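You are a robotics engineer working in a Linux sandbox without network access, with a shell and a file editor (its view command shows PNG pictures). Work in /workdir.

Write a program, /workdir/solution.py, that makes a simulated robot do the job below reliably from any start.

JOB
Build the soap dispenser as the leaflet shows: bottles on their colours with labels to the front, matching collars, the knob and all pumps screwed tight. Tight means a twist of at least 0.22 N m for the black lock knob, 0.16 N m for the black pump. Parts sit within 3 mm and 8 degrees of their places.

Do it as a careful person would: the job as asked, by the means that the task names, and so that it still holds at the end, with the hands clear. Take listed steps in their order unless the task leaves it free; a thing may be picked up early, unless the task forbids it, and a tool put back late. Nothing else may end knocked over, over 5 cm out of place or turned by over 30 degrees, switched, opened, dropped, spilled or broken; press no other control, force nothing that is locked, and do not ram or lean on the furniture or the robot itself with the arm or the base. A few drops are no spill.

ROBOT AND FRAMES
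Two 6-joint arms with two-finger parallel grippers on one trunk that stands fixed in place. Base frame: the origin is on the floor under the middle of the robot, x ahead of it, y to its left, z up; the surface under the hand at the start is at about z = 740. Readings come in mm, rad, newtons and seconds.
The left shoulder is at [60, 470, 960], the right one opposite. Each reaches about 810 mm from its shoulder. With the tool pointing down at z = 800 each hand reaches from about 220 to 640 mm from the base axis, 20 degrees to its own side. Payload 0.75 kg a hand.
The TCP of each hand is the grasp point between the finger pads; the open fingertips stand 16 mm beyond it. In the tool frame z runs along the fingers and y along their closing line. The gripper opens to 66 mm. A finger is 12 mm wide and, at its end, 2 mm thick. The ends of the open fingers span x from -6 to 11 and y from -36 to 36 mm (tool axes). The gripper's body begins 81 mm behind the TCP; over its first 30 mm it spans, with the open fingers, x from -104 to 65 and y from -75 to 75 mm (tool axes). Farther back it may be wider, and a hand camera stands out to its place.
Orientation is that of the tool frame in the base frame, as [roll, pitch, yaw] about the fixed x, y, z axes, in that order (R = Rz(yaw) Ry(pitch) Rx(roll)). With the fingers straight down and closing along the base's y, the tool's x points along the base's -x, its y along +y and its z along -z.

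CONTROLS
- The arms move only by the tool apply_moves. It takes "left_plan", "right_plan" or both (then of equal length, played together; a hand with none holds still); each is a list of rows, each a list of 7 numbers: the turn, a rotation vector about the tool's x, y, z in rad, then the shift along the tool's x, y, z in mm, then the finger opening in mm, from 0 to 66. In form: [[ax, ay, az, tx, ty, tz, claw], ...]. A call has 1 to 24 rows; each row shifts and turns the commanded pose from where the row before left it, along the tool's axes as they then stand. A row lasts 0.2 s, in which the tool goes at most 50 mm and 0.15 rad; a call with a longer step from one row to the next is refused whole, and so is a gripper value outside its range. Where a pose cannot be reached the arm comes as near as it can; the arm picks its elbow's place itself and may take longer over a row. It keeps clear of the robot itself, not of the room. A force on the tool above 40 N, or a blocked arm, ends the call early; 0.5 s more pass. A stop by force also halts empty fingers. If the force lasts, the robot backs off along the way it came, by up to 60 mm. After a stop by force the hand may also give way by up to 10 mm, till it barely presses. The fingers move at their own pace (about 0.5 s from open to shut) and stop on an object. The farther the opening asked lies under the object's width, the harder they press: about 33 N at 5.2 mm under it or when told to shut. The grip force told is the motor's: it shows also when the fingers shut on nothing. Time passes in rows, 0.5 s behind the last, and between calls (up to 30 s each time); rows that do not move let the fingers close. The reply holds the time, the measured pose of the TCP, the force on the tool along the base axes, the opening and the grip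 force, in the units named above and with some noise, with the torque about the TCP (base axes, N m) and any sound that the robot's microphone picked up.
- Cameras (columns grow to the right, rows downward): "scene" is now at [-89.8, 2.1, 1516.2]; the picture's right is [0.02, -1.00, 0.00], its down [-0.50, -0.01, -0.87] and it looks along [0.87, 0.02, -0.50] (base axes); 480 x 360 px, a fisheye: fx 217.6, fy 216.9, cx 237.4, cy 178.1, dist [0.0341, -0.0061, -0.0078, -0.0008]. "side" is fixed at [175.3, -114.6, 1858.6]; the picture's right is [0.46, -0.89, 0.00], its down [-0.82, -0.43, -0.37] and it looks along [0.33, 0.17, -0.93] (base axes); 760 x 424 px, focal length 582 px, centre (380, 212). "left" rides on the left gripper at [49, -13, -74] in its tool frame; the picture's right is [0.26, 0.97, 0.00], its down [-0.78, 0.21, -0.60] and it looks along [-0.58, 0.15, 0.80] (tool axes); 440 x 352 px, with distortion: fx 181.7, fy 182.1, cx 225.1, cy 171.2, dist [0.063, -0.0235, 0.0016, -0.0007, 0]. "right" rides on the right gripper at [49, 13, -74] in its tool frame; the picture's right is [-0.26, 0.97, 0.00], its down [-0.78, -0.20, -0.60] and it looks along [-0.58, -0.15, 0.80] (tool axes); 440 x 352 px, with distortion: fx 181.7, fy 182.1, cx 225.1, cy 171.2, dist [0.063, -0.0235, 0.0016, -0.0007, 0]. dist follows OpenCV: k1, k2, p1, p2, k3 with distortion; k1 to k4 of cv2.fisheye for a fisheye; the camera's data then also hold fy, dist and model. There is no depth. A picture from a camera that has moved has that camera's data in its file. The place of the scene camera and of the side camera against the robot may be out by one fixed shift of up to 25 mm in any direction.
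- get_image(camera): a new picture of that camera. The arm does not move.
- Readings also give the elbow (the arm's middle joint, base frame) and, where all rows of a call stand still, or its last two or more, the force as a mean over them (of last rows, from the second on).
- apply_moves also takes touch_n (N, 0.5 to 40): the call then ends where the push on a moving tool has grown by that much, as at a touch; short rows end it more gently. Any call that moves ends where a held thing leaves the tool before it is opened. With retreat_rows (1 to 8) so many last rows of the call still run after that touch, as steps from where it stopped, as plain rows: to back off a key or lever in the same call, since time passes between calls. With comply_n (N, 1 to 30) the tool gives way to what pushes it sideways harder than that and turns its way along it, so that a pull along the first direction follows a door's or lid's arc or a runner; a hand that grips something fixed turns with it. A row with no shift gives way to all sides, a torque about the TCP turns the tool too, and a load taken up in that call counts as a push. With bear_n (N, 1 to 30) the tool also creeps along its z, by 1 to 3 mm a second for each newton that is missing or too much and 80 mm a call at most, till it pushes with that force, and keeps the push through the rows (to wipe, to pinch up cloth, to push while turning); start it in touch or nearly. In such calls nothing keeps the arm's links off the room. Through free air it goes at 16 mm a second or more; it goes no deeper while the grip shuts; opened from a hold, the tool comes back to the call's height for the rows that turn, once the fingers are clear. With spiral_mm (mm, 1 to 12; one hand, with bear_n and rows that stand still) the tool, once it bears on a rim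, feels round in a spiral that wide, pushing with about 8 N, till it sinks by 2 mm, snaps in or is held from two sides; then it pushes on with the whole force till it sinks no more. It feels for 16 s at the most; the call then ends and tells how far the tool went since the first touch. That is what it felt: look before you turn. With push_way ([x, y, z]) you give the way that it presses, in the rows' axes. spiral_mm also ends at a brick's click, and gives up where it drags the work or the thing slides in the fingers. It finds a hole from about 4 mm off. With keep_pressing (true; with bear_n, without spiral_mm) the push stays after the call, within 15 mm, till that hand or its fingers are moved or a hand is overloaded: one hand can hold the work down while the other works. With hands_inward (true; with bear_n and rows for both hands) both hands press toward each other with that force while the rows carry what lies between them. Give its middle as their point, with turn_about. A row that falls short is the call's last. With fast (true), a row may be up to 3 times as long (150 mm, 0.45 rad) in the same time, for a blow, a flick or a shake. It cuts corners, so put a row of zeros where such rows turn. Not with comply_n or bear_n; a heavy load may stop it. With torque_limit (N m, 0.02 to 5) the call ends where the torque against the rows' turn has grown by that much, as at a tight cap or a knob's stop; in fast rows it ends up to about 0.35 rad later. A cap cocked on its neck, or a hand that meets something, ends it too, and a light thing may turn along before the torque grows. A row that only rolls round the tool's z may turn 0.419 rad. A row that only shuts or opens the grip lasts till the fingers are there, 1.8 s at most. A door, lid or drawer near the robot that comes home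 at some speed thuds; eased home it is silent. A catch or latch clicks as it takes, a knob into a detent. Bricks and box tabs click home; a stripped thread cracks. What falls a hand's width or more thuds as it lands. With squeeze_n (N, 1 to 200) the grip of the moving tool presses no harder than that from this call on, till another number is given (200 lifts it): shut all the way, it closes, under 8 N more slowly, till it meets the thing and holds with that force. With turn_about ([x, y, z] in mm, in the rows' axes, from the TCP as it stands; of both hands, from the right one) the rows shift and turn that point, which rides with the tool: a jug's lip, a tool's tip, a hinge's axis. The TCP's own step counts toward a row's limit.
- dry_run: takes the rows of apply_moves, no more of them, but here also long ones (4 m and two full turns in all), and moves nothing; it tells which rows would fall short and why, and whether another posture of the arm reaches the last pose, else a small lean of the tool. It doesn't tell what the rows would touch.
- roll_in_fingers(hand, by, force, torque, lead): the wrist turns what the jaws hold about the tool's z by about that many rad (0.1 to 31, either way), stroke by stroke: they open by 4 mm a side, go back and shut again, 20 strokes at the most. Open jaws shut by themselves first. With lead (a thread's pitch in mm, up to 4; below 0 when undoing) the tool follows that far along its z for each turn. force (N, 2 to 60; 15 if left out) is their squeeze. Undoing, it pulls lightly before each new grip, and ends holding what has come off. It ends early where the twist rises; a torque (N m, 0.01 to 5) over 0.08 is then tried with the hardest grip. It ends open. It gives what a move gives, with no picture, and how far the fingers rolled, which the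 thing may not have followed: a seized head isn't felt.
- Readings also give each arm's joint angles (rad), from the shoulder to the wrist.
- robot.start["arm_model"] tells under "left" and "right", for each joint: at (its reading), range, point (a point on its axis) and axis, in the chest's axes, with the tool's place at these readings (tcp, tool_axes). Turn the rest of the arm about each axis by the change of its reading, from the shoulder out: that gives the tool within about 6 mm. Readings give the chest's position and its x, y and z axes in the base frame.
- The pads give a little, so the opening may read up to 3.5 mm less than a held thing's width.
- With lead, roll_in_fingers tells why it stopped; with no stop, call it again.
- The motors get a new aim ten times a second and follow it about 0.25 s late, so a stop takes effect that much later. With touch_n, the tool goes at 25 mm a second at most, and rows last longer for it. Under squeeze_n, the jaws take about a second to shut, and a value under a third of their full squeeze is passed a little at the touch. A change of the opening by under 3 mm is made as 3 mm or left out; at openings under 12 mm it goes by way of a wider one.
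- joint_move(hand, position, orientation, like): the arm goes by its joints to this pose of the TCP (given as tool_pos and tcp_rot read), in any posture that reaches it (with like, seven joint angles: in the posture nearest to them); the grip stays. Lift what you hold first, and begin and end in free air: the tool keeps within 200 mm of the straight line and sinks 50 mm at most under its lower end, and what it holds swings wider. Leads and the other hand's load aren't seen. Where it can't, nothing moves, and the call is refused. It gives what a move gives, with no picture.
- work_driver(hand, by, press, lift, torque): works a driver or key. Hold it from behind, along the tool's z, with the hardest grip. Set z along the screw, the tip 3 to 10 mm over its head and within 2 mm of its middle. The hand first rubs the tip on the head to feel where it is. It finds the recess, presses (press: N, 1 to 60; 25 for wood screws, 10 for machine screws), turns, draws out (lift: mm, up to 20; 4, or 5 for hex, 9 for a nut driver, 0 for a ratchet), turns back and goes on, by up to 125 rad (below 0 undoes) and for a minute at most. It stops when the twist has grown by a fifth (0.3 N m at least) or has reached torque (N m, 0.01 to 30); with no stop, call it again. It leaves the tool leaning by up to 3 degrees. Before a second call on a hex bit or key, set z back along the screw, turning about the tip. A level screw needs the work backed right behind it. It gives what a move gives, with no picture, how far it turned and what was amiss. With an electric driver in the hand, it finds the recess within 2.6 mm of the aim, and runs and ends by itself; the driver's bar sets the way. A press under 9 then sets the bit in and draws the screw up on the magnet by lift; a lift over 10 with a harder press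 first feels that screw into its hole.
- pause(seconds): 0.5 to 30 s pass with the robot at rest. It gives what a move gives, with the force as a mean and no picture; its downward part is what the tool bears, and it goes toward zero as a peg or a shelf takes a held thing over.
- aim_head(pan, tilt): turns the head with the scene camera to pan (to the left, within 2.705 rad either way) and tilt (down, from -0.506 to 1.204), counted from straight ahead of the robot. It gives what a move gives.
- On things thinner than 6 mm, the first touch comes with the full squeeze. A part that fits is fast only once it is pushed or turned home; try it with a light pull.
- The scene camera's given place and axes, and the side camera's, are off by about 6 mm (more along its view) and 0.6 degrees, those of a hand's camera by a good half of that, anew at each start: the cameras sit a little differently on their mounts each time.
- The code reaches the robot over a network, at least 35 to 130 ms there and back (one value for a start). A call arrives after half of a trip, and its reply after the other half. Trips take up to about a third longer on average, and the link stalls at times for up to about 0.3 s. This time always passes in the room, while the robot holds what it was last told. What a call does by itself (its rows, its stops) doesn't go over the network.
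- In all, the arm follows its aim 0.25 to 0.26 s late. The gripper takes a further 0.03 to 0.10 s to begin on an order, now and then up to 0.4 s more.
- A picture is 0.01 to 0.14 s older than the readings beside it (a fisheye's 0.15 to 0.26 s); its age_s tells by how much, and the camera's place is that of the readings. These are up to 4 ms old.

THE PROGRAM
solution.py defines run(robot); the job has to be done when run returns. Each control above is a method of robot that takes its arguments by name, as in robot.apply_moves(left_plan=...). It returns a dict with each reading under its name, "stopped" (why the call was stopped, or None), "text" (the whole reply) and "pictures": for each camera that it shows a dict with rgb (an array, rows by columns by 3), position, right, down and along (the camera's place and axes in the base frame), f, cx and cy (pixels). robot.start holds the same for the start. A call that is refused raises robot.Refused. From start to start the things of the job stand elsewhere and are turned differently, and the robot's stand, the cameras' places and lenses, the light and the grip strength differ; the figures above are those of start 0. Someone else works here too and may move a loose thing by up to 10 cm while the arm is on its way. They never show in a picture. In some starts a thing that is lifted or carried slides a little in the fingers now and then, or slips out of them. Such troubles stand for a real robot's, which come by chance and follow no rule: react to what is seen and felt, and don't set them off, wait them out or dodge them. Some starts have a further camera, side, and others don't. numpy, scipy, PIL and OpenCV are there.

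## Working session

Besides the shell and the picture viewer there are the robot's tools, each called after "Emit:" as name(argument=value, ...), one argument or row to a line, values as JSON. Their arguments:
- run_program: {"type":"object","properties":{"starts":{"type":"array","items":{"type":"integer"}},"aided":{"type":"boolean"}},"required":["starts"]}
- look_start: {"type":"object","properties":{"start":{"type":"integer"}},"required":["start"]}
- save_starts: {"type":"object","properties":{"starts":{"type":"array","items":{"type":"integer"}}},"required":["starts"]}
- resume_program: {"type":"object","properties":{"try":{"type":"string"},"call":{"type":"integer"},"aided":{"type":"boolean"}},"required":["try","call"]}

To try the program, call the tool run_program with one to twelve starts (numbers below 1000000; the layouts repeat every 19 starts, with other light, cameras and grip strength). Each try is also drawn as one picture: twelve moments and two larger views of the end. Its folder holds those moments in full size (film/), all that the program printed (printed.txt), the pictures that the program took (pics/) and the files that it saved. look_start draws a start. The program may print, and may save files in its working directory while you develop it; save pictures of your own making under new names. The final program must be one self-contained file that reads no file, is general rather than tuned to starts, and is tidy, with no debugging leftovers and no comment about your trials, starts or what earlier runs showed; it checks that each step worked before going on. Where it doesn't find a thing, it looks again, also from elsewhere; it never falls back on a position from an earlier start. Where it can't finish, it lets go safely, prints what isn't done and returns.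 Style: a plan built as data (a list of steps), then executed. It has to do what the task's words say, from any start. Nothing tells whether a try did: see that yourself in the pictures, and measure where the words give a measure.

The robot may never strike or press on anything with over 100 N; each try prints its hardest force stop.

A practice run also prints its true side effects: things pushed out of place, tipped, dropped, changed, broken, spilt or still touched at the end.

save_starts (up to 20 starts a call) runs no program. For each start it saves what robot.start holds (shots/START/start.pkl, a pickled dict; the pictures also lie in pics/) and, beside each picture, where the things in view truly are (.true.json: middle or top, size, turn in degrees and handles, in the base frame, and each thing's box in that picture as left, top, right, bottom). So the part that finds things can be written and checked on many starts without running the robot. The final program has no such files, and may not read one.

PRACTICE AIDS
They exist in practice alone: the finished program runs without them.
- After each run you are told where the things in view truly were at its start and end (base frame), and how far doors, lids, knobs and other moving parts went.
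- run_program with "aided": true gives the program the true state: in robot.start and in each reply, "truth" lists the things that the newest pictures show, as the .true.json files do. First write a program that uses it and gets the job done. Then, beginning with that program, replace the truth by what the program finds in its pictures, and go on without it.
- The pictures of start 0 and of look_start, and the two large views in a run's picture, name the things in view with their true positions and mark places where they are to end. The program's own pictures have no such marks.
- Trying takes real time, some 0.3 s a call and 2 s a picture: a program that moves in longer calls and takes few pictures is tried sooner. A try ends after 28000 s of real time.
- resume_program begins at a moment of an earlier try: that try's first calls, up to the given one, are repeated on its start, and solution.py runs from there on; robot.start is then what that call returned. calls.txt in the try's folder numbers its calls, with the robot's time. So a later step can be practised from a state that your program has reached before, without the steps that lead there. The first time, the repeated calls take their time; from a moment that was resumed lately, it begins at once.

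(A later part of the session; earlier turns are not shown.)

```bash
cd /workdir; cat src/20_motion.py src/55_search.py
```

```text
# ---------------------------------------------------------------- motion

FRICTION = np.array([3.0, 12.0, 8.0, 3.0, 3.0, 2.5]) * 1e-3
SAG = np.array([0.0, -10.0, -6.0, 0.0, 0.0, 0.0]) * 1e-3
DEAD_BAND = np.array([0.7, 0.9, 1.1, 2.0, 1.6, 2.0]) * 1e-3
OPEN = 66.0


class Link:
    """The robot's controls, keeping the newest readings."""

    def __init__(self, robot):
        self.robot, self.readings = robot, robot.start

    def call(self, control, **arguments):
        reply = getattr(self.robot, control)(**arguments)
        if "left_tool_pos" in reply:
            self.readings = reply
        return reply


class Arm:
    """One arm. Poses are true ones: the readings, corrected by the joint offsets that the pictures give."""

    def __init__(self, link, side, belief):
        self.link, self.side = link, side
        self.hand, self.camera = Calibration(belief, side, self.read_joints), Camera(belief)
        self.camera.mount(link.readings["pictures"][side], HAND_CAMERA_DOUBT, self.hand)
        self.command, self.claw, self.parked, self.shunned = self.read_pose(), OPEN, False, []
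        self.slide, self.ways = SAG + [-FRICTION, FRICTION], np.zeros(6)

    def take_command(self):
        """Commands the pose that is read, so that the commanded pose is known from then on."""
        with contextlib.suppress(self.link.robot.Refused):
            self.command = self.read_pose()
            self.link.call("joint_move", hand=self.side, position=self.reading("tool_pos"), orientation=self.reading("tcp_rot"),
                           like=self.reading("joint angles"))

    def offsets(self):
        return self.hand.offsets()

    def reading(self, name):
        return self.link.readings[f"{self.side}_{name}"]

    def read_pose(self):
        return frame(Rotation.from_euler("xyz", self.reading("tcp_rot")).as_matrix(), self.reading("tool_pos"))

    def read_joints(self):
        return joints_for(self.side, self.read_pose())

    def joints(self):
        return self.read_joints() + self.offsets()

    def pose(self):
        return forward(self.side, self.joints())

    def width(self):
        return self.reading("grip_width")

    def lead(self):
        """How far the command of each joint is ahead of the joint."""
        return joints_for(self.side, self.command) - self.read_joints()

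    def commands_for(self, path):
        """Commanded poses that take the joints along path, each led by its friction in the way it goes."""
        anchor, commands, self.ways = self.joints(), [], np.zeros(6)
        at_rest = np.clip(self.lead(), *np.array([[0.7, 0.3], [0.3, 0.7]]) @ self.slide)
        for q in path:
            going = np.abs(q - anchor) > DEAD_BAND
            self.ways, anchor = np.where(going, np.sign(q - anchor), self.ways), np.where(going, q, anchor)
            aim = anchor + np.select([self.ways < 0, self.ways > 0], self.slide, at_rest) - self.offsets()
            aim[2] = max(aim[2], 0.27)
            commands.append(forward(self.side, aim))
        return commands

    def rows_for(self, commands):
        rows, last = [], self.command
        for goal in commands:
            step = inverse(last) @ goal
            turn = turn_of(step[:3, :3])
            if norm(step[:3, 3]) < 1e-3 and norm(turn[:2]) < 1e-5:
                count = int(abs(turn[2]) / 0.41) + 1
                rows += [[0.0, 0.0, float(turn[2]) / count, 0.0, 0.0, 0.0, self.claw]] * count
            else:
                count = int(max(norm(step[:3, 3]) / 48, norm(turn) / 0.145)) + 1
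                poses = [between(last, goal, k / count) for k in range(count + 1)]
                steps = [inverse(a) @ b for a, b in zip(poses, poses[1:])]
                rows += [[*turn_of(step[:3, :3]).tolist(), *step[:3, 3].tolist(), self.claw] for step in steps]
            last = goal
        return rows

    def account(self, rows, reply):
        """Keeps track of the commanded pose after a call."""
        if reply["stopped"] or "out of reach" in reply["text"]:
            self.command = self.read_pose()
            return False
        for row in rows:
            self.command = self.command @ nudge(np.array(row[:6]))
        return True

    def send(self, rows, **options):
        """Runs rows; tells whether all of them ran."""
        for k in range(0, len(rows), 24):
            reply = self.link.call("apply_moves", **{f"{self.side}_plan": rows[k:k + 24]}, **options)
            if not self.account(rows[k:k + 24], reply):
                return False
        return True

    def learn_friction(self, before):
        """After a move in free air: notes the lead at which each joint slid, or did not yet."""
        slid, bound = (self.read_joints() - before) * self.ways, 2.5 * FRICTION + 0.01
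        lead = np.clip(self.lead(), SAG - bound, SAG + bound)
        for j in range(6):
            low, high = self.slide[:, j]
            if slid[j] > 0.06:
                change = 0.6 * (lead[j] - (high if self.ways[j] > 0 else low))
                low, high = low + change, high + change
            elif slid[j] > 2 * DEAD_BAND[j] and self.ways[j] > 0:
                low, high = low + 0.4 * (lead[j] - high), lead[j]
            elif slid[j] > 2 * DEAD_BAND[j]:
                low, high = lead[j], high + 0.4 * (lead[j] - low)
            low, high = min(low, lead[j]), max(high, lead[j])
            spare = (high - low) - np.clip(high - low, 0.6 * FRICTION[j], 4 * FRICTION[j])
            if lead[j] > (low + high) / 2:
                low += spare
            else:
                high -= spare
            self.slide[:, j] = low, high

    def follow(self, path, free=True, **options):
        before = self.read_joints()
        done = self.send(self.rows_for(self.commands_for(path)), **options)
        if done and free:
            self.learn_friction(before)
        return done

    def line(self, goal, speed=30.0, start=None):
        """Joint path of a straight move, eased at both ends; speed in mm a row."""
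        start = self.pose() if start is None else start
        step = inverse(start) @ goal
        size = max(norm(step[:3, 3]) / speed, norm(turn_of(step[:3, :3])) / min(0.11, speed / 200))
        count = int(np.ceil(1.3 * size)) + (size > 0.25)
        shares = np.arange(1, max(count, 1) + 1) / max(count, 1)
        shares = 0.4 * shares + 0.3 * (1 - np.cos(np.pi * shares))
        return [joints_for(self.side, between(start, goal, share)) for share in shares]

    def go(self, goal, speed=30.0, free=True, **options):
        return self.follow(self.line(goal, speed), free, **options)

    def level(self, point):
        return apply(self.pose(), point)[2]

    def dipped(self, q, point, level):
        """Joint angles q with the shoulder alone turned, so that a point of the tool comes to a level."""
        q = q.copy()
        for _ in range(2):
            pose, axes, points = arm_frames(self.side, q)
            spot = apply(pose, point)
            q[1] += (level - spot[2]) / np.cross(axes[1], spot - points[1])[2]
        return q

    def dip(self, point, level, free=False, first=()):
        """Raises or lowers the hand by the shoulder alone: friction cannot bend that arc, and it presses but lightly."""
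        start, count = first[-1] if first else self.joints(), int(abs(level - self.level(point)) / 4) + 1
        return self.follow([*first, *np.linspace(start, self.dipped(start, point, level), count + 1)[1:]], free)

    def trimmed(self, goal, point):
        """Joint angles from which a dip brings a point of the tool to its goal; the heavy joints move in jerks and are left alone."""
        pose, axes, points = arm_frames(self.side, self.dipped(self.joints(), point, apply(goal, point)[2]))
        weights, light = np.array([1, 1, 0.1, 30, 30, 120]), np.array([1, 0, 0, 1, 1, 1])
        effects = np.c_[np.cross(axes, apply(pose, point) - points), axes] * weights * light[:, None]
        wanted = np.r_[apply(goal, point) - apply(pose, point), turn_of(goal[:3, :3] @ pose[:3, :3].T)] * weights
        return self.joints() + np.linalg.lstsq(effects.T, wanted, rcond=1e-3)[0]

    def miss(self, goal, point):
        """By how far, and by what angle, a point of the tool would miss its goal in a dip."""
        pose = forward(self.side, self.dipped(self.joints(), point, apply(goal, point)[2]))
        return norm(apply(goal, point) - apply(pose, point)), apart(pose, goal)[1]

    def settle(self, goal, point, within=0.8, above=0.0, slack=2.0):
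        """Small corrections in free air until a point of the tool is at its goal, or a short dip above it."""
        level = apply(goal, point)[2]
        for attempt in range(6):
            off, turn = self.miss(goal, point)
            rise = self.level(point) - level - above
            high_enough = abs(rise) < slack * (1 + 0.2 * attempt)
            if off > 5 or turn > 0.03 or abs(rise) > 12:
                path = self.line(forward(self.side, self.dipped(joints_for(self.side, goal), point, level + above)), 15.0)
            elif off > within * (1 + 0.15 * attempt) or not high_enough:
                q = self.trimmed(goal, point)
                path = [q if high_enough else self.dipped(q, point, level + above)]
            else:
                return True
            if not self.follow(path):
                break
        return False

    def grip(self, opening):
        self.claw = float(opening)
        for _ in range(3):
            if self.send([[0, 0, 0, 0, 0, 0, self.claw]]):
                break
        return self.width()

    def let_go(self, opening, retreat):
        """Takes the pressure off, opens the fingers and draws back along them."""
        self.go(self.pose(), free=False)
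        self.grip(opening)
        self.go(within_reach(self.side, backed(self.pose(), retreat)), 20.0)

    def twist_about(self, centre):
        """The torque on the tool about the upright axis through centre."""
        return self.reading("moment")[2] + np.cross(self.pose()[:3, 3] - centre, self.reading("wrist_force"))[2] / 1000


# ---------------------------------------------------------------- finding things anywhere in a picture

WORK_AREA = np.array([[150.0, -760.0], [860.0, 680.0]])
LABEL_POINTS = np.mgrid[-15:16:6, -26.3:-26, 34:80:9].reshape(3, -1).T
SPOUT_POINTS = np.mgrid[-8:9:8, -31:-16:3.5, 40:41].reshape(3, -1).T  # along the spout and on both sides of it
SPOUT_TURNS = np.array([frame(rz(angle)) for angle in np.arange(72) * np.pi / 36])


class Lookout:
    """How to seek a kind of thing: the tint at a mark on it, the size of a search cell, the ways it may rest, the merit asked,
    its doubt, how far from a shoulder it may be, and how many outline samples are ample."""

    def __init__(self, tint, mark, cell, rests, least, doubt=STANDING, reach=720, ample=70):
        self.tint, self.mark, self.cell = TINTS.index(tint), np.array(mark, float), cell
        self.rests, self.least, self.doubt, self.reach, self.ample = rests, least, doubt, reach, ample


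def headings(count, span=2 * np.pi, first=0.0, height=0.0, tilt=np.eye(3)):
    return [frame(rz(first + span * k / count) @ tilt, (0, 0, TABLE + height)) for k in range(count)]


LYING_PUMPS = [rest for roll in (0.37, 2.77) for rest in headings(24, height=16.4, tilt=ry(1.53) @ rz(roll))]
LYING_BOTTLES = headings(24, height=26, tilt=ry(np.pi / 2))
LOOKOUTS = {
    "leaflet": Lookout("white", (0, -29, 132), 80, headings(11, 1.4, -2.2), 0.4, STANDING * [1, 1, 1, 2, 2, 1], 1100),
    "rack": Lookout("wood", (0, 0, RACK_TOP), 50, headings(20, np.pi), 0.6),
    "stand": Lookout("green", (0, POCKET_Y, FLOOR), 40, headings(48), 0.55),
    "plate": Lookout("metal", (22, 0, 4), 50, headings(48, height=REST_TOP), 0.68, ample=140),
    "knob": Lookout("black", (0, 0, 12), 30, headings(1), 0.85),
    "pump": Lookout("black", (0, 0, 9), 30, LYING_PUMPS, 0.68, LYING),
    **{f"{colour} bottle": Lookout(colour, (0, 0, 80), 40, headings(7, np.pi / 2), 0.55) for colour in COLOURS},
    **{f"{colour} collar": Lookout(colour, (0, 0, 9), 30, headings(1), 0.75) for colour in COLOURS},
}
AFTER_A_FALL = {
    "plate": [Lookout("metal", (22, 0, 4), 50, headings(48, height=REST_TOP / 2), 0.68, LYING * [1, 1, 1, 1, 1, 2.5])],
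    **{kind: [LOOKOUTS[kind], Lookout(colour, (0, 0, 70), 50, LYING_BOTTLES, 0.55, LYING)] for kind, colour in zip(BOTTLES, COLOURS)},
}


def search_cells(view, lookout, scenery, near):
    """Middles of the cells in which the picture shows the tint of a mark and no known thing explains it."""
    level = apply(lookout.rests[0], lookout.mark)[2]
    likeness = view.likeness[lookout.tint]
    if lookout.tint == METAL:
        likeness = likeness - cv2.blur(likeness, (31, 31))
    pixels = np.argwhere((likeness > 0.25) & (view.clear > 0))[:, ::-1]
    if not len(pixels):
        return []
    points = view.on_level(pixels[::len(pixels) // 6000 + 1], level)
    points = points[np.all((points[:, :2] > WORK_AREA[0]) & (points[:, :2] < WORK_AREA[1]), 1)]
    points = points[np.min([norm((points - shoulder(side))[:, :2]) for side in SIDE], 0) < lookout.reach]
    if near is not None:
        points = points[norm(points[:, :2] - near[:2]) < 190]
    hits, depths = scenery.first_hits(view.eye, points)
    points = points[(hits < 0) | ((scenery.tints[hits] != lookout.tint) & (depths > norm(points - view.eye)))]
    cells, counts = np.unique(np.round(points[:, :2] / lookout.cell), axis=0, return_counts=True)
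    return [np.r_[cells[k] * lookout.cell, level] for k in np.argsort(-counts)[:60] if counts[k] > 1]


def best_shift(view, thing, pose, mark, reach):
    """The level shift of a pose at which its outline agrees best with the picture: agreement and new pose."""
    spot = apply(pose, mark)
    pixel = view.project(spot)
    rate = max(np.sqrt(abs(np.linalg.det(view.project(spot + np.eye(3)[:2]) - pixel))), 0.05)
    step = max(reach / 4, 1 / rate)
    outline, _ = view.bare_outline(thing, pose, max(1.5, rate * norm(np.ptp(thing.shape.skin, axis=0)) / 25))
    _, pixels, normals, _, _ = view.image_of(outline, pose)
    offsets = np.arange(-np.ceil(reach / step), np.ceil(reach / step) + 1) * step
    shifts = np.stack(np.meshgrid(offsets, offsets, [0]), -1).reshape(-1, 3)
    moved = pixels + (view.project(spot + shifts) - pixel)[:, None]
    scores = view.agreement(outline.tints, outline.signs, moved, max(1.2, 0.8 * step * rate) * normals).mean(1)
    return scores.max(), shifted(pose, shifts[np.argmax(scores)])


def guesses_on_table(view, thing, lookout, scenery, near):
    """Poses that a loose thing may have: agreement, pose, doubt and carrier."""
    poses = [shifted(rest, (cell - apply(rest, lookout.mark)) * [1, 1, 0])
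             for cell in search_cells(view, lookout, scenery, near) for rest in lookout.rests]
    return [(*best_shift(view, thing, pose, lookout.mark, lookout.cell / 2), lookout.doubt, None) for pose in poses]


def guesses_in_rack(view, thing, rack):
    poses = [rack.pose() @ frame(rz(angle), (x, 0, RACK_TOP)) for x in RACK_HOLES for angle in np.arange(16) * np.pi / 8]
    return [(*best_shift(view, thing, pose, (0, 0, 25), 2.0), PERCHED, rack) for pose in poses]


def guesses_in_fingers(view, thing):
    """A held thing may have swung about the closing line, and slid along the fingers."""
    tool = thing.carrier.place()[0]
    poses = [tool @ frame(ry(swing), (0, 0, thing.handling.depth + slide)) @ frame(p=(0, 0, -thing.handling.depth)) @ inverse(tool) @ thing.pose()
             for swing in np.arange(-12, 13) * 0.1 for slide in (-6, 0, 6)]
    return [(*best_shift(view, thing, pose, thing.handling.pinch, 5.0), GRIPPED, thing.carrier) for pose in poses]


def guesses_on_seat(view, thing):
    """A thing that was set on another may have stuck on its way down, askew."""
    tilts = [np.eye(3)] + [turned(tilt * rz(k * np.pi / 4)[0]) for tilt in (0.2, 0.4) for k in range(8)]
    poses = [lifted(thing.pose() @ frame(tilt), rise) for tilt in tilts for rise in (0, 8, 16, 24)]
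    return [(*best_shift(view, thing, pose, LOOKOUTS[thing.kind].mark, 5.0), 2 * PERCHED, thing.carrier) for pose in poses]


def try_guess(view, probe, things, belief, fewest, pose, doubt, carrier):
    """Fits a guess to the picture and takes it back; gives its merit, which is less for a scanty outline, and its fitted pose."""
    saved = belief.saved()
    probe.put(pose, doubt, carrier)
    prior, merit = belief.state.copy(), 0.0
    for reaches in ((5, 4, 3), (3, 2), ()):
        outline = view.trace(probe, Scenery([*things, probe]))
        if len(outline) < 8:
            break
        if reaches:
            view.refine([outline], belief, prior, reaches)
        else:
            whole = len(view.bare_outline(probe, probe.pose(), 2.0)[0])
            ample = max(fewest, min(0.6 * whole, 45 if carrier else LOOKOUTS[probe.kind].ample))
            merit = view.match(outline) * min(1.0, len(outline) / ample) ** 0.5
    pose = probe.pose()
    belief.restore(saved)
    view.refresh()
    return merit, pose


def search(view, thing, things, belief, near=None, so_far=0.0):
    """Seeks a thing all over a picture, or near a place, and puts it where it matches well, and better than so far."""
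    probe, things = copy.copy(thing), [other for other in things if other is not thing and not other.astray]
    probe.shape, scenery, fewest, least = SHAPES[thing.kind], Scenery(things), 22, LOOKOUTS[thing.kind].least
    if thing.held:
        guesses = guesses_in_fingers(view, probe)
        fewest, least = max(22, 0.7 * len(view.trace(probe, Scenery([*things, probe])))), min(least, 0.58)
    else:
        lookouts = thing.fallen and AFTER_A_FALL.get(thing.kind) or [LOOKOUTS[thing.kind]]
        guesses = [guess for lookout in lookouts for guess in guesses_on_table(view, probe, lookout, scenery, near)]
        if thing.carrier and thing.carrier.kind == "stand":
            guesses += guesses_on_seat(view, probe)
        if thing.kind == "pump":
            guesses += [guess for rack in things if rack.kind == "rack" and rack.known for guess in guesses_in_rack(view, probe, rack)]
    tried, best = [], (max(least, so_far + 0.1), None)
    for agreement, pose, doubt, carrier in sorted(guesses, key=lambda guess: -guess[0])[:300]:
        skin = apply(pose, probe.shape.skin)
        if agreement < 0.15 or len(tried) == 10:
            break
        neighbours = sum(norm(skin - other).min() < 60 for other in tried)
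        if any(norm(skin - other).max() < (14 if not thing.held else 7) for other in tried) or neighbours > 3 and not thing.held:
            continue
        room = 0 if carrier else 8
        if scenery.gaps(apply(pose, [LOOKOUTS[thing.kind].mark]), floor=0)[0] > room and scenery.gaps(skin, floor=0).min() > -12:
            tried.append(skin)
            merit, fitted = try_guess(view, probe, things, belief, fewest, pose, doubt, carrier)
            if merit > best[0]:
                best = merit, (fitted, doubt, carrier)
    if best[1]:
        thing.put(*best[1])
        thing.sightings, thing.spout_votes = 0, 0.0
        if not thing.carrier:
            thing.shape, thing.label_votes = probe.shape, np.zeros(4)
    return bool(best[1])


def label_votes(view, bottle, scenery):
    """For each of a bottle's four faces: above 0 where the picture shows paper, below 0 where it shows none."""
    votes, own = np.zeros(4), scenery.first[bottle] + np.arange(len(bottle.shape.solids))
    for k in range(4):
        face = bottle.pose() @ frame(rz(k * np.pi / 2))
        points = apply(face, LABEL_POINTS)
        pixels = view.project(points)
        shown = (view.pick(view.clear, pixels) > 0) & np.isin(scenery.first_hits(view.eye, points)[0], own)
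        facing = unit(view.eye - points.mean(0)) @ -face[:3, 1]
        if facing > 0.15 and shown.sum() > 8:
            bare = np.mean(view.pick(view.likeness[bottle.shape.tints[0]], pixels[shown]) > 0.6)
            votes[k] = (1 - 2 * bare) * min(1.0, shown.mean() * cv2.contourArea(cv2.convexHull(pixels.astype(np.float32))) / 40)
    return votes


def note_label(view, bottle, scenery):
    """Once the label's face is seen, or the three others are, the bottle's frame is turned to have it in front."""
    votes = bottle.label_votes = np.clip(bottle.label_votes + label_votes(view, bottle, scenery), -1.5, 1.5)
    face = int(np.argmax(votes))
    if votes[face] > 0.6 or np.sort(votes)[2] < -0.6 < votes[face]:
        bottle.rest, bottle.label_votes = bottle.rest @ frame(rz(face * np.pi / 2)), np.roll(votes, -face)
        bottle.shape = LABELLED[bottle.kind]


def spout_votes(view, pump, things):
    """For each turn of a pump about its axis: above 0 where the picture shows a black strip in the spout's place, below 0 where not."""
    scenery = Scenery([*(thing for thing in things if thing is not pump), fixture("pump body", pump.pose())])
    points = apply_each(pump.pose() @ SPOUT_TURNS, SPOUT_POINTS).reshape(-1, 3)
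    pixels, (hits, depths) = view.project(points), scenery.first_hits(view.eye, points)
    telling = (view.pick(view.clear, pixels) > 0) & (depths > norm(points - view.eye)) & (scenery.tints[hits] != BLACK)
    black = (telling * view.pick(view.likeness[BLACK], pixels)).reshape(len(SPOUT_TURNS), 3, -1)
    votes = black[:, 1] * (2 - 0.5 * (black[:, 0] + black[:, 2])) - telling.reshape(black.shape)[:, 1]
    return votes.mean(1) - np.any(points[:, 2].reshape(len(votes), -1) < TABLE - 8, 1)


def note_spout(view, pump, things):
    """Turns a pump about its axis where the pictures show its spout elsewhere than believed."""
    votes = pump.spout_votes = 0.6 * pump.spout_votes + spout_votes(view, pump, things)
    best = np.argmax(votes + 0.5 * (np.roll(votes, 1) + np.roll(votes, -1)))
    if votes[best] > max(0.3, votes[[-1, 0, 1]].max() + 0.5):
        pump.put(pump.pose() @ SPOUT_TURNS[best], np.maximum(pump.slack, TURNED) * 0.5, pump.carrier)
        pump.spout_votes = np.roll(votes, -best)
```

```bash
cd /workdir; cat src/60_planning.py src/40_belief.py
```

```text
# ---------------------------------------------------------------- planning

HAND_BODY = np.array([*([0, y, -82, 24] for y in (-52, -26, 0, 26, 52)), [50, -11, -84, 16], [50, 11, -84, 16],
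                      [-86, 0, -110, 35], [-45, 0, -115, 26], [0, 0, -130, 34], [0, 0, -170, 36], [0, 0, -205, 45]], float)
JOINT_SPARE = np.array([0.05, 0.06, 0.22, 0.1, 0.1, 0.1])
JOINT_EASE = np.array([0.3, 0.3, 0.45, 0.8, 0.5, 0.5])
STANDOFF = 75.0
CRUISE = TABLE + 160  # hands and loads travel above this level where they can
DETOUR = 3.2  # the cost of setting a part down to take it anew

Seats = namedtuple("Seats", "carrier poses rims")  # poses on the carrier; heights at which the part may catch on its way down
Move = namedtuple("Move", "cost arm handling grasp seats seat")


def hand_balls(opening):
    """Balls that fill the hand: their middles, their radii, and the gap wanted round each."""
    rise = np.array([1, 5, 10, 16, 24, 34, 46, 60, 74.0])
    half, radius = np.minimum(5.5 + 0.33 * rise, 26), np.minimum(1 + 0.215 * rise, 12)
    fingers = [np.c_[2 + across * (half - radius), side * (opening / 2 + 0.1 * rise + radius), 16 - rise, radius]
               for side in (-1, 1) for across in (-1, 0, 1)]
    balls = np.vstack([*fingers, HAND_BODY])
    return balls[:, :3], balls[:, 3], np.clip(1.5 + 0.3 * (16 - balls[:, 2]), 2, 25)


def strain(arm, tools):
    """The cost of tool poses from the joints' nearness to their limits; infinite out of reach."""
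    q = joints_for(arm.side, tools) - arm.offsets()
    room = np.minimum(q - JOINT_LOW, JOINT_HIGH - q)
    costs = np.sum(ramp(room - JOINT_SPARE, JOINT_EASE, 0) ** 2 + 5 * ramp(room, JOINT_SPARE, 0), -1)
    return np.where(room.min(-1) > 0, costs, np.inf)


def crowding(scenery, tools, opening):
    """The cost of tool poses from the hand's nearness to things; infinite where it would touch."""
    middles, radii, wanted = hand_balls(opening)
    ease = (scenery.gaps(apply_each(tools, middles), radii) / wanted).min(-1)
    return np.where(ease > 0, 4 * ramp(ease, 1, 0) ** 2 + 5 * ramp(ease, 0.25, 0), np.inf)


class Handling:
    """A way to hold a part: across a pinch point that lies depth beyond the TCP, at various yaws and leans."""

    def __init__(self, kind, width, opening, pinch, depth, leans, yaws=np.arange(24) * np.pi / 12, cost=0.0):
        self.width, self.opening, self.pinch, self.depth, self.leans = width, opening, np.array(pinch, float), depth, leans
        grasps = np.array([self.grasp(yaw, lean) for lean in leans for yaw in yaws])
        middles, radii, _ = hand_balls(width + 3)
        clear = Scenery([fixture(kind, np.eye(4))]).gaps(apply_each(grasps, middles), radii, floor=-1e3).min(1) > 1
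        self.grasps, self.costs = grasps[clear], np.repeat(cost + np.abs(leans) + (np.array(leans) < 0) * 0.2, len(yaws))[clear]

    def grasp(self, yaw, lean):
        R = pointing(yaw, lean)
        return frame(R, self.pinch + 4 * abs(lean) * UP - R @ [1.5, 0, self.depth])


CARRYING = {
    "plate": [Handling("plate", 31.8, 52, (0, 43, 2), 4.5, (-0.3, 0, 0.1, 0.2, 0.3, 0.4, 0.55, 0.7, 0.85), (-np.pi / 2, np.pi / 2)),
              *(Handling("plate", 53.4, OPEN, (x, 0, 2), 6, (0, 0.15, 0.3, 0.45, 0.6), (0, np.pi), 1.5) for x in (-35, 35))],
    "knob": [Handling("knob", 28, 52, (0, 0, 10.5), 11, (-0.3, 0, 0.2, 0.4, 0.55, 0.7))],
    "pump": [Handling("pump", 32.8, 54, (0, 0, 10), 10, (-0.3, 0, 0.25, 0.5, 0.7)),
             Handling("pump", 32.8, 48, (0, 0, 7), 12, (-1.3, -1.15, -1.0, 0.85, 1.0, 1.15, 1.3), np.arange(36) * np.pi / 18),
             Handling("pump", 11, 26, (0, 0, -21), 9, (-1.9, -1.57, -1.25, 1.25, 1.57, 1.9), cost=0.5)],
    **dict.fromkeys(BOTTLES, [Handling("blue bottle", 23.6, 50, (0, 0, 116), 7, (-0.3, 0, 0.2, 0.4, 0.6, 0.8)),
                              Handling("blue bottle", 52, OPEN, (0, 0, 58), 6, (-1.0, 0.8, 1.0, 1.2), np.arange(4) * np.pi / 2, 4.0)]),
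    **dict.fromkeys(COLLARS, [Handling("blue collar", 39.4, 60, (0, 0, 5.5), 13, (-0.3, 0, 0.2, 0.4, 0.55))]),
}


def site_costs(arm, scenery, opening, grasps, seats):
    """For each seat and grasp, the cost of coming to the tool pose from behind and of rising from it."""
    tools = (seats.carrier.pose() @ seats.poses if seats.carrier else seats.poses)[:, None] @ grasps
    behind, above = within_reach(arm.side, backed(tools, STANDOFF)), lifted(tools, max(seats.rims, default=0) + 6)
    costs = strain(arm, tools) + 0.3 * strain(arm, behind) + 0.6 * strain(arm, above)
    for pose in arm.shunned:
        costs += 2 * ramp(norm(apply_each(tools, HAND_BODY[:, :3]) - apply(pose, HAND_BODY[:, :3])).max(-1), 70, 25)
    for poses in (tools, backed(tools, 30), behind, above) if scenery else ():
        reached = np.isfinite(costs)
        if reached.any():
            costs[reached] += (1.0 if poses is tools else 0.3) * crowding(scenery, poses[reached], opening)
    return costs


def spare_seats(cell, thing):
    """Where a part can be set down for a while: the plate on its rest, anything else on the bare table, a pump also in the rack."""
    scenery, rack, rest, spares = cell.scenery(thing), cell.thing("rack"), cell.thing("rest"), []
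    if thing.kind == "plate":
        poses = [rest.pose() @ frame(rz(yaw + skew)) @ frame(p=(0, y, REST_TOP)) for yaw in (0, np.pi) for skew in (-0.2, 0, 0.2) for y in (-20, 0, 14)]
        poses = [pose for pose in poses if apply(pose, thing.shape.skin)[:, 0].min() > PLATFORM_EDGE + 6]
        scenery = cell.scenery(thing, rest)
    else:
        grid, room, rests = (40, 60, LYING_PUMPS[::3]) if thing.kind == "pump" else (20, 30, headings(8))
        spots = np.mgrid[220:641:grid, -480:321:grid, 0:1].reshape(3, -1).T
        spots = spots[scenery.gaps(spots + (TABLE + 8) * UP, cap=room, floor=0) >= room]
        poses = [shifted(pose, spot) for spot in spots if cv2.pointPolygonTest(cell.ground, spot[:2].tolist(), True) > 10 for pose in rests]
    if poses:
        poses = np.array(poses)
        spares.append(Seats(None, poses[scenery.gaps(apply_each(poses, thing.shape.skin[::3]), cap=10, floor=0).min(1) > 8], ()))
    if thing.kind == "pump":
        holes = [hole for hole in np.array([(x, 0, RACK_TOP) for x in RACK_HOLES]) if scenery.gaps(apply(rack.pose(), [hole + 15 * UP]))[0] > 5]
        spares.append(Seats(rack, np.array([frame(rz(k * np.pi / 6), hole) for hole in holes for k in range(12)]), (94, 23)))
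    return [spare for spare in spares if len(spare.poses)]


def plan_move(cell, thing, seats, detours=True, obstacles=()):
    """The best way to bring a part to its seats: straight there, or first to a spare seat from which that is easier."""
    arms, scenery = cell.arms.values(), cell.scenery(thing, more=obstacles)

    def costs(arm, handling, grasps, places, checked=True):
        return site_costs(arm, checked and scenery, handling.opening, grasps, places)

    def holds_at(places):
        """Arms and grasps that serve at one of the places, with their costs."""
        options = [(arm, handling, handling.costs + costs(arm, handling, handling.grasps, places).min(0) + 0.7 * arm.parked)
                   for arm in arms for handling in CARRYING[thing.kind]]
        least = min(cost.min() for _, _, cost in options) + 2 * DETOUR
        return [(arm, handling, handling.grasps[cost < least], cost[cost < least]) for arm, handling, cost in options if cost.min() < least]

    def least_costs(holds, places, checked):
        return np.min([(cost + costs(arm, handling, grasps, places, checked)).min(1) for arm, handling, grasps, cost in holds], 0)

    def cheapest(places, extra):
        tables = [(cost + costs(arm, handling, grasps, places) + extra, arm, handling, grasps) for arm, handling, grasps, cost in starts]
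        table, arm, handling, grasps = min(tables, key=lambda entry: entry[0].min())
        seat, grasp = np.unravel_index(table.argmin(), table.shape)
        return Move(table.min(), arm, handling, grasps[grasp], places, places.poses[seat])

    starts = [(arm, thing.handling, (inverse(thing.pose()) @ arm.pose())[None], 0) for arm in arms if thing.carrier is arm.hand]
    starts = starts or holds_at(Seats(None, thing.pose()[None], (94 if thing.carrier or thing.kind == "pump" else 0,)))
    if not starts:
        return Move(np.inf, *[None] * 5)
    best = cheapest(seats, 0)
    ends = detours and best.cost > DETOUR and holds_at(seats)
    for spare in spare_seats(cell, thing) if ends else ():
        poses = spare.carrier.pose() @ spare.poses if spare.carrier else spare.poses
        squeeze = 2 * ramp(scenery.gaps(apply_each(poses, thing.shape.skin), floor=0).min(1), 30, 10) * (not spare.carrier)
        chosen = np.argsort(least_costs(starts, spare, False) + squeeze + least_costs(ends, spare, False))[:30]
        spare = spare._replace(poses=spare.poses[chosen])
        best = min(best, cheapest(spare, (DETOUR + squeeze[chosen] + least_costs(ends, spare, True))[:, None]), key=lambda move: move.cost)
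    return best


def path_rows(side, path):
    """How many rows each stretch of a joint path takes, and the tool's poses along it."""
    poses = np.array([forward(side, q) for q in path])
    cosines = (np.einsum("kij,kij->k", poses[1:, :3, :3], poses[:-1, :3, :3]) - 1) / 2
    rows = [norm(np.diff(poses[:, :3, 3], axis=0)) / 38, np.arccos(np.clip(cosines, -1, 1)) / 0.135, np.abs(np.diff(path, axis=0)).max(1) / 0.16]
    return np.max(rows, 0) + 1e-6, poses


def route(arm, scenery, goal, load):
    """Joint waypoints to a goal that keep the hand and its load (points in the tool's frame) clear."""
    middles, radii, _ = hand_balls(max(arm.width(), arm.claw))
    middles, radii = np.vstack([middles, load]), np.r_[radii, np.zeros(len(load))]

    def leg(a, b, tight_ends):
        rows, poses = path_rows(arm.side, np.linspace(a, b, int(np.abs(b - a).max() / 0.07) + 4))
        balls = apply_each(poses, middles)
        gaps = scenery.gaps(balls, radii, 35.0).min(1)
        sideways = norm(np.diff(poses[:, :2, 3], axis=0)) / 38
        low = ramp((balls[1:, :, 2] - radii).min(1), CRUISE, CRUISE - 40) @ sideways
        lack = min([10.0, *(gaps[end] - 0.3 * abs(gaps[end]) - 0.5 for end in tight_ends)]) - gaps.min()
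        return rows.sum() + 1.5 * low + 25 * ramp(gaps[1:], 35, 0) ** 2 @ rows + 300 * (lack > 0) + 1e4 * (lack > 4)

    def stops_near(q):
        pose = forward(arm.side, q)
        inward = unit((shoulder(arm.side) - pose[:3, 3]) * [1, 1, 0])
        poses = [shifted(pose, up * UP + back * inward) for up in (40, 90, 150) for back in (0, 60, 140) if pose[2, 3] + up < 1120]
        stops = [joints_for(arm.side, pose) for pose in (*poses, backed(pose, 60))] + [q - (0, up, 0, 0, 0, 0) for up in (0.15, 0.3)]
        return [q] + [stop for stop in stops if within_limits(stop - arm.offsets())]

    start, end = arm.joints(), joints_for(arm.side, within_reach(arm.side, goal))
    starts = [(leg(start, stop, [0]), stop) for stop in stops_near(start)]
    ends = [(leg(stop, end, [-1]), stop) for stop in stops_near(end)]
    pairs = sorted(((a + b + np.abs(p - q).max() / 0.16, a + b, p, q) for a, p in starts for b, q in ends), key=lambda pair: pair[0])
    best = 1e4, None
    for least, so_far, p, q in pairs:
        if least < best[0]:
            cost = so_far + leg(p, q, [0] * (p is start) + [-1] * (q is end))
            best = min(best, (cost, [start, p, q, end]), key=lambda option: option[0])
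    if best[1] is None:
        raise NoWay("there is no clear way for the arm")
    return best[1]


def timed(side, waypoints):
    """One joint position for each row along waypoints, eased at both ends."""
    path = np.vstack([np.linspace(a, b, 12) for a, b in zip(waypoints, waypoints[1:])])
    times = np.r_[0, np.cumsum(path_rows(side, path)[0])]
    paces = np.r_[0.35, 0.7, np.ones(max(int(times[-1] - 1.0), 0)), 0.7, 0.35]
    moments = np.cumsum(paces) / paces.sum() * times[-1]
    return np.transpose([np.interp(moments, times, joint) for joint in path.T])


def viewpoints(arm, scenery, points, yaw=None, facing=None, distances=(170, 240, 310)):
    """Tool poses from which the hand's camera sees points well, with their costs, best first."""
    middle, view = points.mean(0), arm.camera.last_open_view
    bearing = np.arctan2(*(middle - shoulder(arm.side))[[1, 0]])
    turns, leans, backs = np.array([(turn, lean, back) for turn in np.arange(-7, 8) * 0.35 for lean in (-0.25, 0.0, 0.25, 0.5, 0.75) for back in distances]).T
    axes = np.array([frame(pointing(bearing + turn, lean), middle) for turn, lean in zip(turns, leans)])
    tools = backed(axes, backs[:, None])
    tools = np.vstack([tools, shifted(tools, tools[:, :3, 0] * backs[:, None] * 0.6)])
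    eyes = tools @ inverse(arm.pose()) @ arm.camera.pose()
    local = (points - eyes[:, None, :3, 3]) @ eyes[:, :3, :3]
    shown = (view.pick(view.clear, view.through_lens(local)) > 0) & (local[..., 2] > 40)
    costs = 0.5 * strain(arm, tools) + 6 * (1 - shown.mean(1)) + norm(eyes[:, :3, 3] - middle) / 300
    costs += 0.1 * np.abs(joints_for(arm.side, tools) - arm.joints()).max(1) + 2 * ramp(tools[:, 2, 3], CRUISE + 30, CRUISE - 30)
    if yaw is not None:
        costs += np.tile(np.abs(turns - yaw * SIDE[arm.side]), 2)
    if facing is not None:
        costs += 8 * ramp(unit(eyes[:, :3, 3] - middle) @ facing, 0.5, 0.1)
    best = [k for k in np.argsort(costs)[:25] if costs[k] < np.inf]
    for k in best:
        depths = scenery.first_hits(eyes[k, :3, 3], points)[1]
        costs[k] += 6 * np.mean(shown[k] & (depths < norm(points - eyes[k, :3, 3]) - 30)) + 2 * crowding(scenery, tools[k], OPEN + 20)
    return sorted(((costs[k], arm, tools[k]) for k in best if costs[k] < np.inf), key=lambda option: option[0])

# ---------------------------------------------------------------- what is known, and how well

# Doubts about a pose: turns about, then shifts along, the axes of what carries it.
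SURE = np.zeros(6)
STANDING = np.array([0.001, 0.001, 0.15, 8.0, 8.0, 0.2])
LYING = np.array([0.15, 0.15, 0.15, 8.0, 8.0, 3.0])
SEATED = np.array([0.006, 0.006, 0.012, 0.4, 0.4, 0.2])
SET_DOWN = np.array([0.012, 0.012, 0.03, 0.8, 0.8, 1.0])
PERCHED = np.array([0.03, 0.03, 0.2, 1.5, 1.5, 2.0])
GRIPPED = np.array([0.03, 0.08, 0.04, 2.0, 0.7, 2.0])
TURNED = np.array([0.008, 0.008, 0.2, 0.5, 0.5, 0.6])
JOSTLED = np.array([0.0, 0.0, 0.005, 0.7, 0.7, 0.0])
JOINT_DOUBT = np.radians([1.5, 1.0, 1.0, 2.5, 2.0, 2.5])
POSTURE_DOUBT = np.radians([0.07, 0.07, 0.07, 0.12, 0.12, 0.12])
HAND_CAMERA_DOUBT = np.array([0.006, 0.006, 0.006, 6.0, 4.0, 7.0])
SCENE_CAMERA_DOUBT = np.array([0.011, 0.011, 0.011, 15.0, 15.0, 17.0])


class Belief:
    """Corrections to the joints, the cameras and the things' poses, with their joint covariance."""

    def __init__(self):
        self.state, self.spread = np.zeros(0), np.zeros((0, 0))

    def add(self, doubt):
        part = slice(len(self.state), len(self.state) + len(doubt))
        self.state, self.spread = np.pad(self.state, (0, len(doubt))), np.pad(self.spread, (0, len(doubt)))
        self.fade(part, 0.0, doubt)
        return part

    def saved(self):
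        return self.state.copy(), self.spread.copy()

    def restore(self, saved):
        self.state, self.spread = saved[0].copy(), saved[1].copy()

    def fade(self, part, keep, doubt):
        """Keeps a share of a part's corrections and adds fresh doubt."""
        self.state[part] *= keep
        self.spread[part, :] *= keep
        self.spread[:, part] *= keep
        self.spread[part, part] += np.diag(np.square(doubt))


class Calibration:
    """An arm's true frame: the read joints with a lasting offset and one that changes with the posture."""

    def __init__(self, belief, side, read_joints):
        self.belief, self.side, self.read_joints = belief, side, read_joints
        self.lasting, self.passing = belief.add(JOINT_DOUBT), belief.add(POSTURE_DOUBT)
        self.posture = np.zeros(6)

    def offsets(self):
        return self.belief.state[self.lasting] + self.belief.state[self.passing]

    def note_posture(self):
        keep = np.exp(-norm(self.read_joints() - self.posture) / 1.2)
        self.belief.fade(self.passing, keep, POSTURE_DOUBT * np.sqrt(1 - keep ** 2))
        self.posture = self.read_joints()

    def place(self):
        """The pose, and its twist for each correction."""
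        pose, axes, points = arm_frames(self.side, self.read_joints() + self.offsets())
        twists = np.zeros((6, len(self.belief.state)))
        twists[:, self.lasting] = twists[:, self.passing] = np.c_[axes, np.cross(points, axes)].T
        return pose, twists


class Thing:
    """Something with a pose, carried by the table (None), another thing or an arm's calibration."""

    def __init__(self, belief, kind):
        self.belief, self.kind, self.shape, self.part = belief, kind, SHAPES.get(kind), belief.add(SURE)
        self.carrier, self.pivot, self.rest, self.known = None, np.eye(4), np.eye(4), False
        self.slack, self.fixed, self.astray, self.fallen = SURE, False, False, False
        self.label_votes, self.spout_votes, self.sightings, self.turned, self.handling = np.zeros(4), 0.0, 0, 0.0, None

    @property
    def held(self):
        return isinstance(self.carrier, Calibration)

    @property
    def found(self):
        return self.known and not self.astray

    @property
    def proven(self):
        return self.found and self.sightings > 1

    def put(self, pose, doubt, carrier=None):
        local = inverse(carrier.place()[0]) @ pose if carrier else pose
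        self.pivot = frame(p=(0, 0, 0) if isinstance(carrier, Calibration) and self.shape else local[:3, 3])
        self.carrier, self.rest, self.known = carrier, inverse(self.pivot) @ local, True
        self.slack, self.astray = doubt, False
        self.belief.fade(self.part, 0.0, doubt)

    def doubt(self, more):
        self.belief.fade(self.part, 1.0, more)

    def place(self):
        base, twists = self.carrier.place() if self.carrier else (np.eye(4), np.zeros((6, len(self.belief.state))))
        moved = base @ self.pivot @ nudge(self.belief.state[self.part])
        axes = base[:3, :3].T
        twists[:, self.part] = np.r_[np.c_[axes, np.cross(moved[:3, 3], axes)], np.c_[0 * axes, axes]].T
        return moved @ self.rest, twists

    def pose(self):
        return self.place()[0]


def fixture(kind, pose):
    """A thing at a pose that is beyond doubt."""
    thing = Thing(Belief(), kind)
    thing.put(pose, SURE)
    return thing


class Camera(Thing):
    def __init__(self, belief):
        super().__init__(belief, "camera")
        self.greys, self.mounted, self.last_open_view = [], False, None

    def mount(self, picture, doubt, hand=None):
        axes = Rotation.from_matrix(np.transpose([picture[name] for name in ("right", "down", "along")])).as_matrix()
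        self.put(frame(axes, picture["position"]), doubt, hand)
```

```bash
cd /workdir; cat dev/harness.py | head -150; cat dev/show.py | head -40
```

```text
class _D: n=0; log=[]; truth=None; seen={}; pic=None; out=None; t=0
def _say(*a): print(f"#{_D.n} t{_D.t:.0f}",*a,file=_D.out,flush=True)
def _where(): return '>'.join(f.name for f in _tb.extract_stack() if f.name in('survey','take','put','aim','lower','tighten','recover','seek','seek_label','let_go','settle','travel','park','wring','on','grip','finish','dip','confirm','inspect','lift','set_aside','look_from_behind'))
_call=Link.call
def _logged(s,c,**a):
    r=_call(s,c,**a); _D.n+=1; _D.t=r.get('t',_D.t)
    _D.log.append((_D.n,c,_where(),a,{k:v for k,v in r.items() if k not in('pictures','arm_model')}))
    if c=='get_image':
        _D.truth=r.get('truth'); _D.pic=r['pictures'][a['camera']]
        dump_state((_D.cell,a['camera'],_D.pic,_D.truth,[_D.cell.things.index(t) for t in getattr(_D,'seeking',())]),f'snaps/look{_D.n}.pk')
    if r.get('stopped') or 'out of reach' in r['text'] or 'heard' in r['text'] or 'sound' in r['text']:
        _say('   >>',_where(),' | '.join(l for l in r['text'].split('\n') if not l.startswith(('left_','right_','t:','chest','head','left joints','right joints','taken')))[:330])
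    return r
Link.call=_logged
_observe,_fit0=observe,fit
def observe(view,things,belief):
    _D.seen=_observe(view,things,belief); return _D.seen
_look=Cell.look
def _looked(s,arm,seeking=()):
    _D.seeking=seeking; known=[t for t in s.things if t.known and not t.astray]; t0=_tm.process_time(); r=_look(s,arm,seeking)
    new=[short(t.kind) for t in s.things if t.known and not t.astray and t not in known]
    _say('  look',arm.side[0],_where(),f'{_tm.process_time()-t0:.1f}s',('NEW '+' '.join(new)) if new else '',tell(s,_D.seen,_D.truth)); return r
Cell.look=_looked
_plan_move=plan_move
def plan_move(cell,thing,seats,*a):
    m=_plan_move(cell,thing,seats,*a)
    if m.cost==np.inf: _say(" plan",thing.kind,"NONE"); return m
    _say(f" plan {thing.kind} {m.arm.side} h{CARRYING[thing.kind].index(m.handling)} cost {m.cost:.1f} lean {np.arccos(min(1,-m.grasp[2,2]))*np.sign(-m.grasp[2,0]):.2f}",'' if m.seats is seats else f'via {m.seat[:2,3].round()}'); return m
_plan_strokes=plan_strokes
def plan_strokes(*a):
    o=_plan_strokes(*a); _say(f" strokes {o[0].side} lean {norm(o[1]):.2f} span {o[3]-o[2]:.1f}"); return o
def _wrap(owner,name,text):
    f=owner[name] if isinstance(owner,dict) else getattr(owner,name)
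    def g(*a,**k):
        n=_D.n; r=f(*a,**k); _say('   ',name,f'[{_D.n-n}]',text(r,*a,**k)); return r
    if isinstance(owner,dict): owner[name]=g
    else: setattr(owner,name,g)
_f=lambda v,d=1:'('+','.join(f'{x:.{d}f}' for x in v)+')'
_wrap(Arm,'settle',lambda r,s,goal,point,*a,**k:f"{r} off {s.miss(goal,point)[0]:.1f} {1e3*s.miss(goal,point)[1]:.0f}mrad z {s.level(point)-apply(goal,point)[2]:.1f} q3 {s.read_joints()[2]:.2f}")
_wrap(Arm,'grip',lambda r,s,o:f"{o} -> {r} F{_f(s.reading('wrist_force'),0)} grip {s.reading('finger_force')}")
_lower=lower
def lower(arm,point,rim,*a): _D.before=apply(forward(arm.side,arm.dipped(arm.joints(),point,rim)),point); return _lower(arm,point,rim,*a)
_dip=Arm.dip
def _dipped(s,point,level,free=False,first=()):
    r=_dip(s,point,level,free,first)
    if 'lower' in _where(): _say('      dip',free,_f(apply(s.pose(),point)-_D.before),f'asked {level-_D.before[2]:.1f}','Fz',s.reading('wrist_force')[2])
    return r
Arm.dip=_dipped
_wrap(_G,'lower',lambda r,arm,point,rim,*a:f"{r} {_f(apply(arm.pose(),point)-_D.before)} F{_f(arm.reading('wrist_force'),0)} w {arm.width()}")
def _placed(r,cell,thing,move):
    e=inverse((move.seats.carrier.pose() if move.seats.carrier else np.eye(4))@move.seat)@thing.pose()
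    return f"off {_f(e[:3,3])} turn {_f(np.degrees(turn_of(e[:3,:3])))}"
_wrap(_G,'put',_placed)
_spout=note_spout
def note_spout(view,pump,sc):
    a=pump.pose(); _spout(view,pump,sc)
    if apart(a,pump.pose())[1]>0.01: _say(' SPOUT turned',np.degrees(apart(a,pump.pose())[1]).round())
_wrap(Stroke,'on',lambda r,s,angle,*a,**k:f"{r} {angle:.2f} made {s.made():.2f} twist {s.twist():.2f} lead {1e3*s.arm.lead()[5]:.0f} w {s.arm.width()} slant {s.arm.pose()[2,1]:.2f} F{_f(s.arm.reading('wrist_force'),0)} M{_f(s.arm.reading('moment'),2)}")
_recover=recover
def recover(cell):
    import sys; _say(' TROUBLE',sys.exc_info()[1]); _recover(cell)
_perform,_survey,_build,_Cell,_run=perform,survey,build_plan,Cell,run
class _Stop(BaseException): pass
def perform(cell,step):
    if step.action is _survey: return None if RESUME else _perform(cell,step)
    k=_D.words.index(step.words)-1
    if k<0: _say('STEP -1'); return _perform(cell,step)
    if ONLY and k not in ONLY: return
    if ONLY and step.kind=='pump' and step.action is fit_part:
        for t in cell.things:
            if t.kind=='pump' and t.carrier is cell.thing('rack'): t.fixed=True
        if all(t.fixed for t in cell.things if t.kind=='pump'): raise _Stop
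    dump_state((cell,_D.n,k),f'snaps/step{k}.pk'); _say(f'STEP {k}',step.words)
    if k>=STOP_AT:
        if STOP_AT==0:
            for t in cell.things:
                if t.kind=='pump' and t.carrier is None:
                    for yaw in (0.0,1.0,-1.0): cell.look_at(apply(t.pose(),t.shape.skin[::7]),['right'],yaw=yaw,distances=(130,170))
            dump_state((cell,_D.n,k),'snaps/world.pk')
        raise _Stop
    _perform(cell,step)
    if step.action is tighten: _say(' turned',[round(t.turned,2) for t in cell.things if t.turned])
def build_plan(stand):
    plan=_build(stand); _D.words=[s.words for s in plan]; return plan[_D.first+1 if RESUME else 0:]
def run(robot):
    _os.makedirs('snaps',exist_ok=True); _D.out=open('trace.txt','w'); _D.first=0
    if RESUME:
        _D.cell,_D.n,_D.first=load_state(RESUME); _D.cell.link.robot=robot; _D.cell.link.readings=robot.start
    else: _D.cell=_Cell(robot)
    keep=_D.cell; _G['Cell']=type('Cell',(),{'__new__':lambda c,r:(_G.__setitem__('Cell',_Cell),keep)[1]})
    try: _run(robot)
    except _Stop: pass
    finally: _say('END'); _pk.dump(_D.log,open('calls.pk','wb'))
# usage: show.py RUN from_step to_step [names to keep in look lines]
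import sys,re,glob
run=glob.glob(f'/workdir/runs/{sys.argv[1]}*')[0]; lo,hi=int(sys.argv[2]),int(sys.argv[3]); keep=sys.argv[4].split(',') if len(sys.argv)>4 else None
on=lo<0; n=0; mx=int(sys.argv[5]) if len(sys.argv)>5 else 90
for l in open(run+'/trace.txt'):
    m=re.search(r'STEP (\d+)',l)
    if m: on=lo<=int(m[1])<=hi
    if not on: continue
    l=l.rstrip()
    if ' look ' in l:
        if keep is None or keep==['']: continue
        m=re.match(r'(.*? [\d.]+s )(.*)',l); parts=[p.strip() for p in m[2].split('  ') if p.strip()]
        l=m[1]+'  '.join(p for p in parts if any(p.lstrip('^').startswith(k) for k in keep) or p.startswith('NEW') or '!' in p)
    print(re.sub(r'(?<=\S) {3,}',' ',l)[:230]); n+=1
    if n>=mx: break
```

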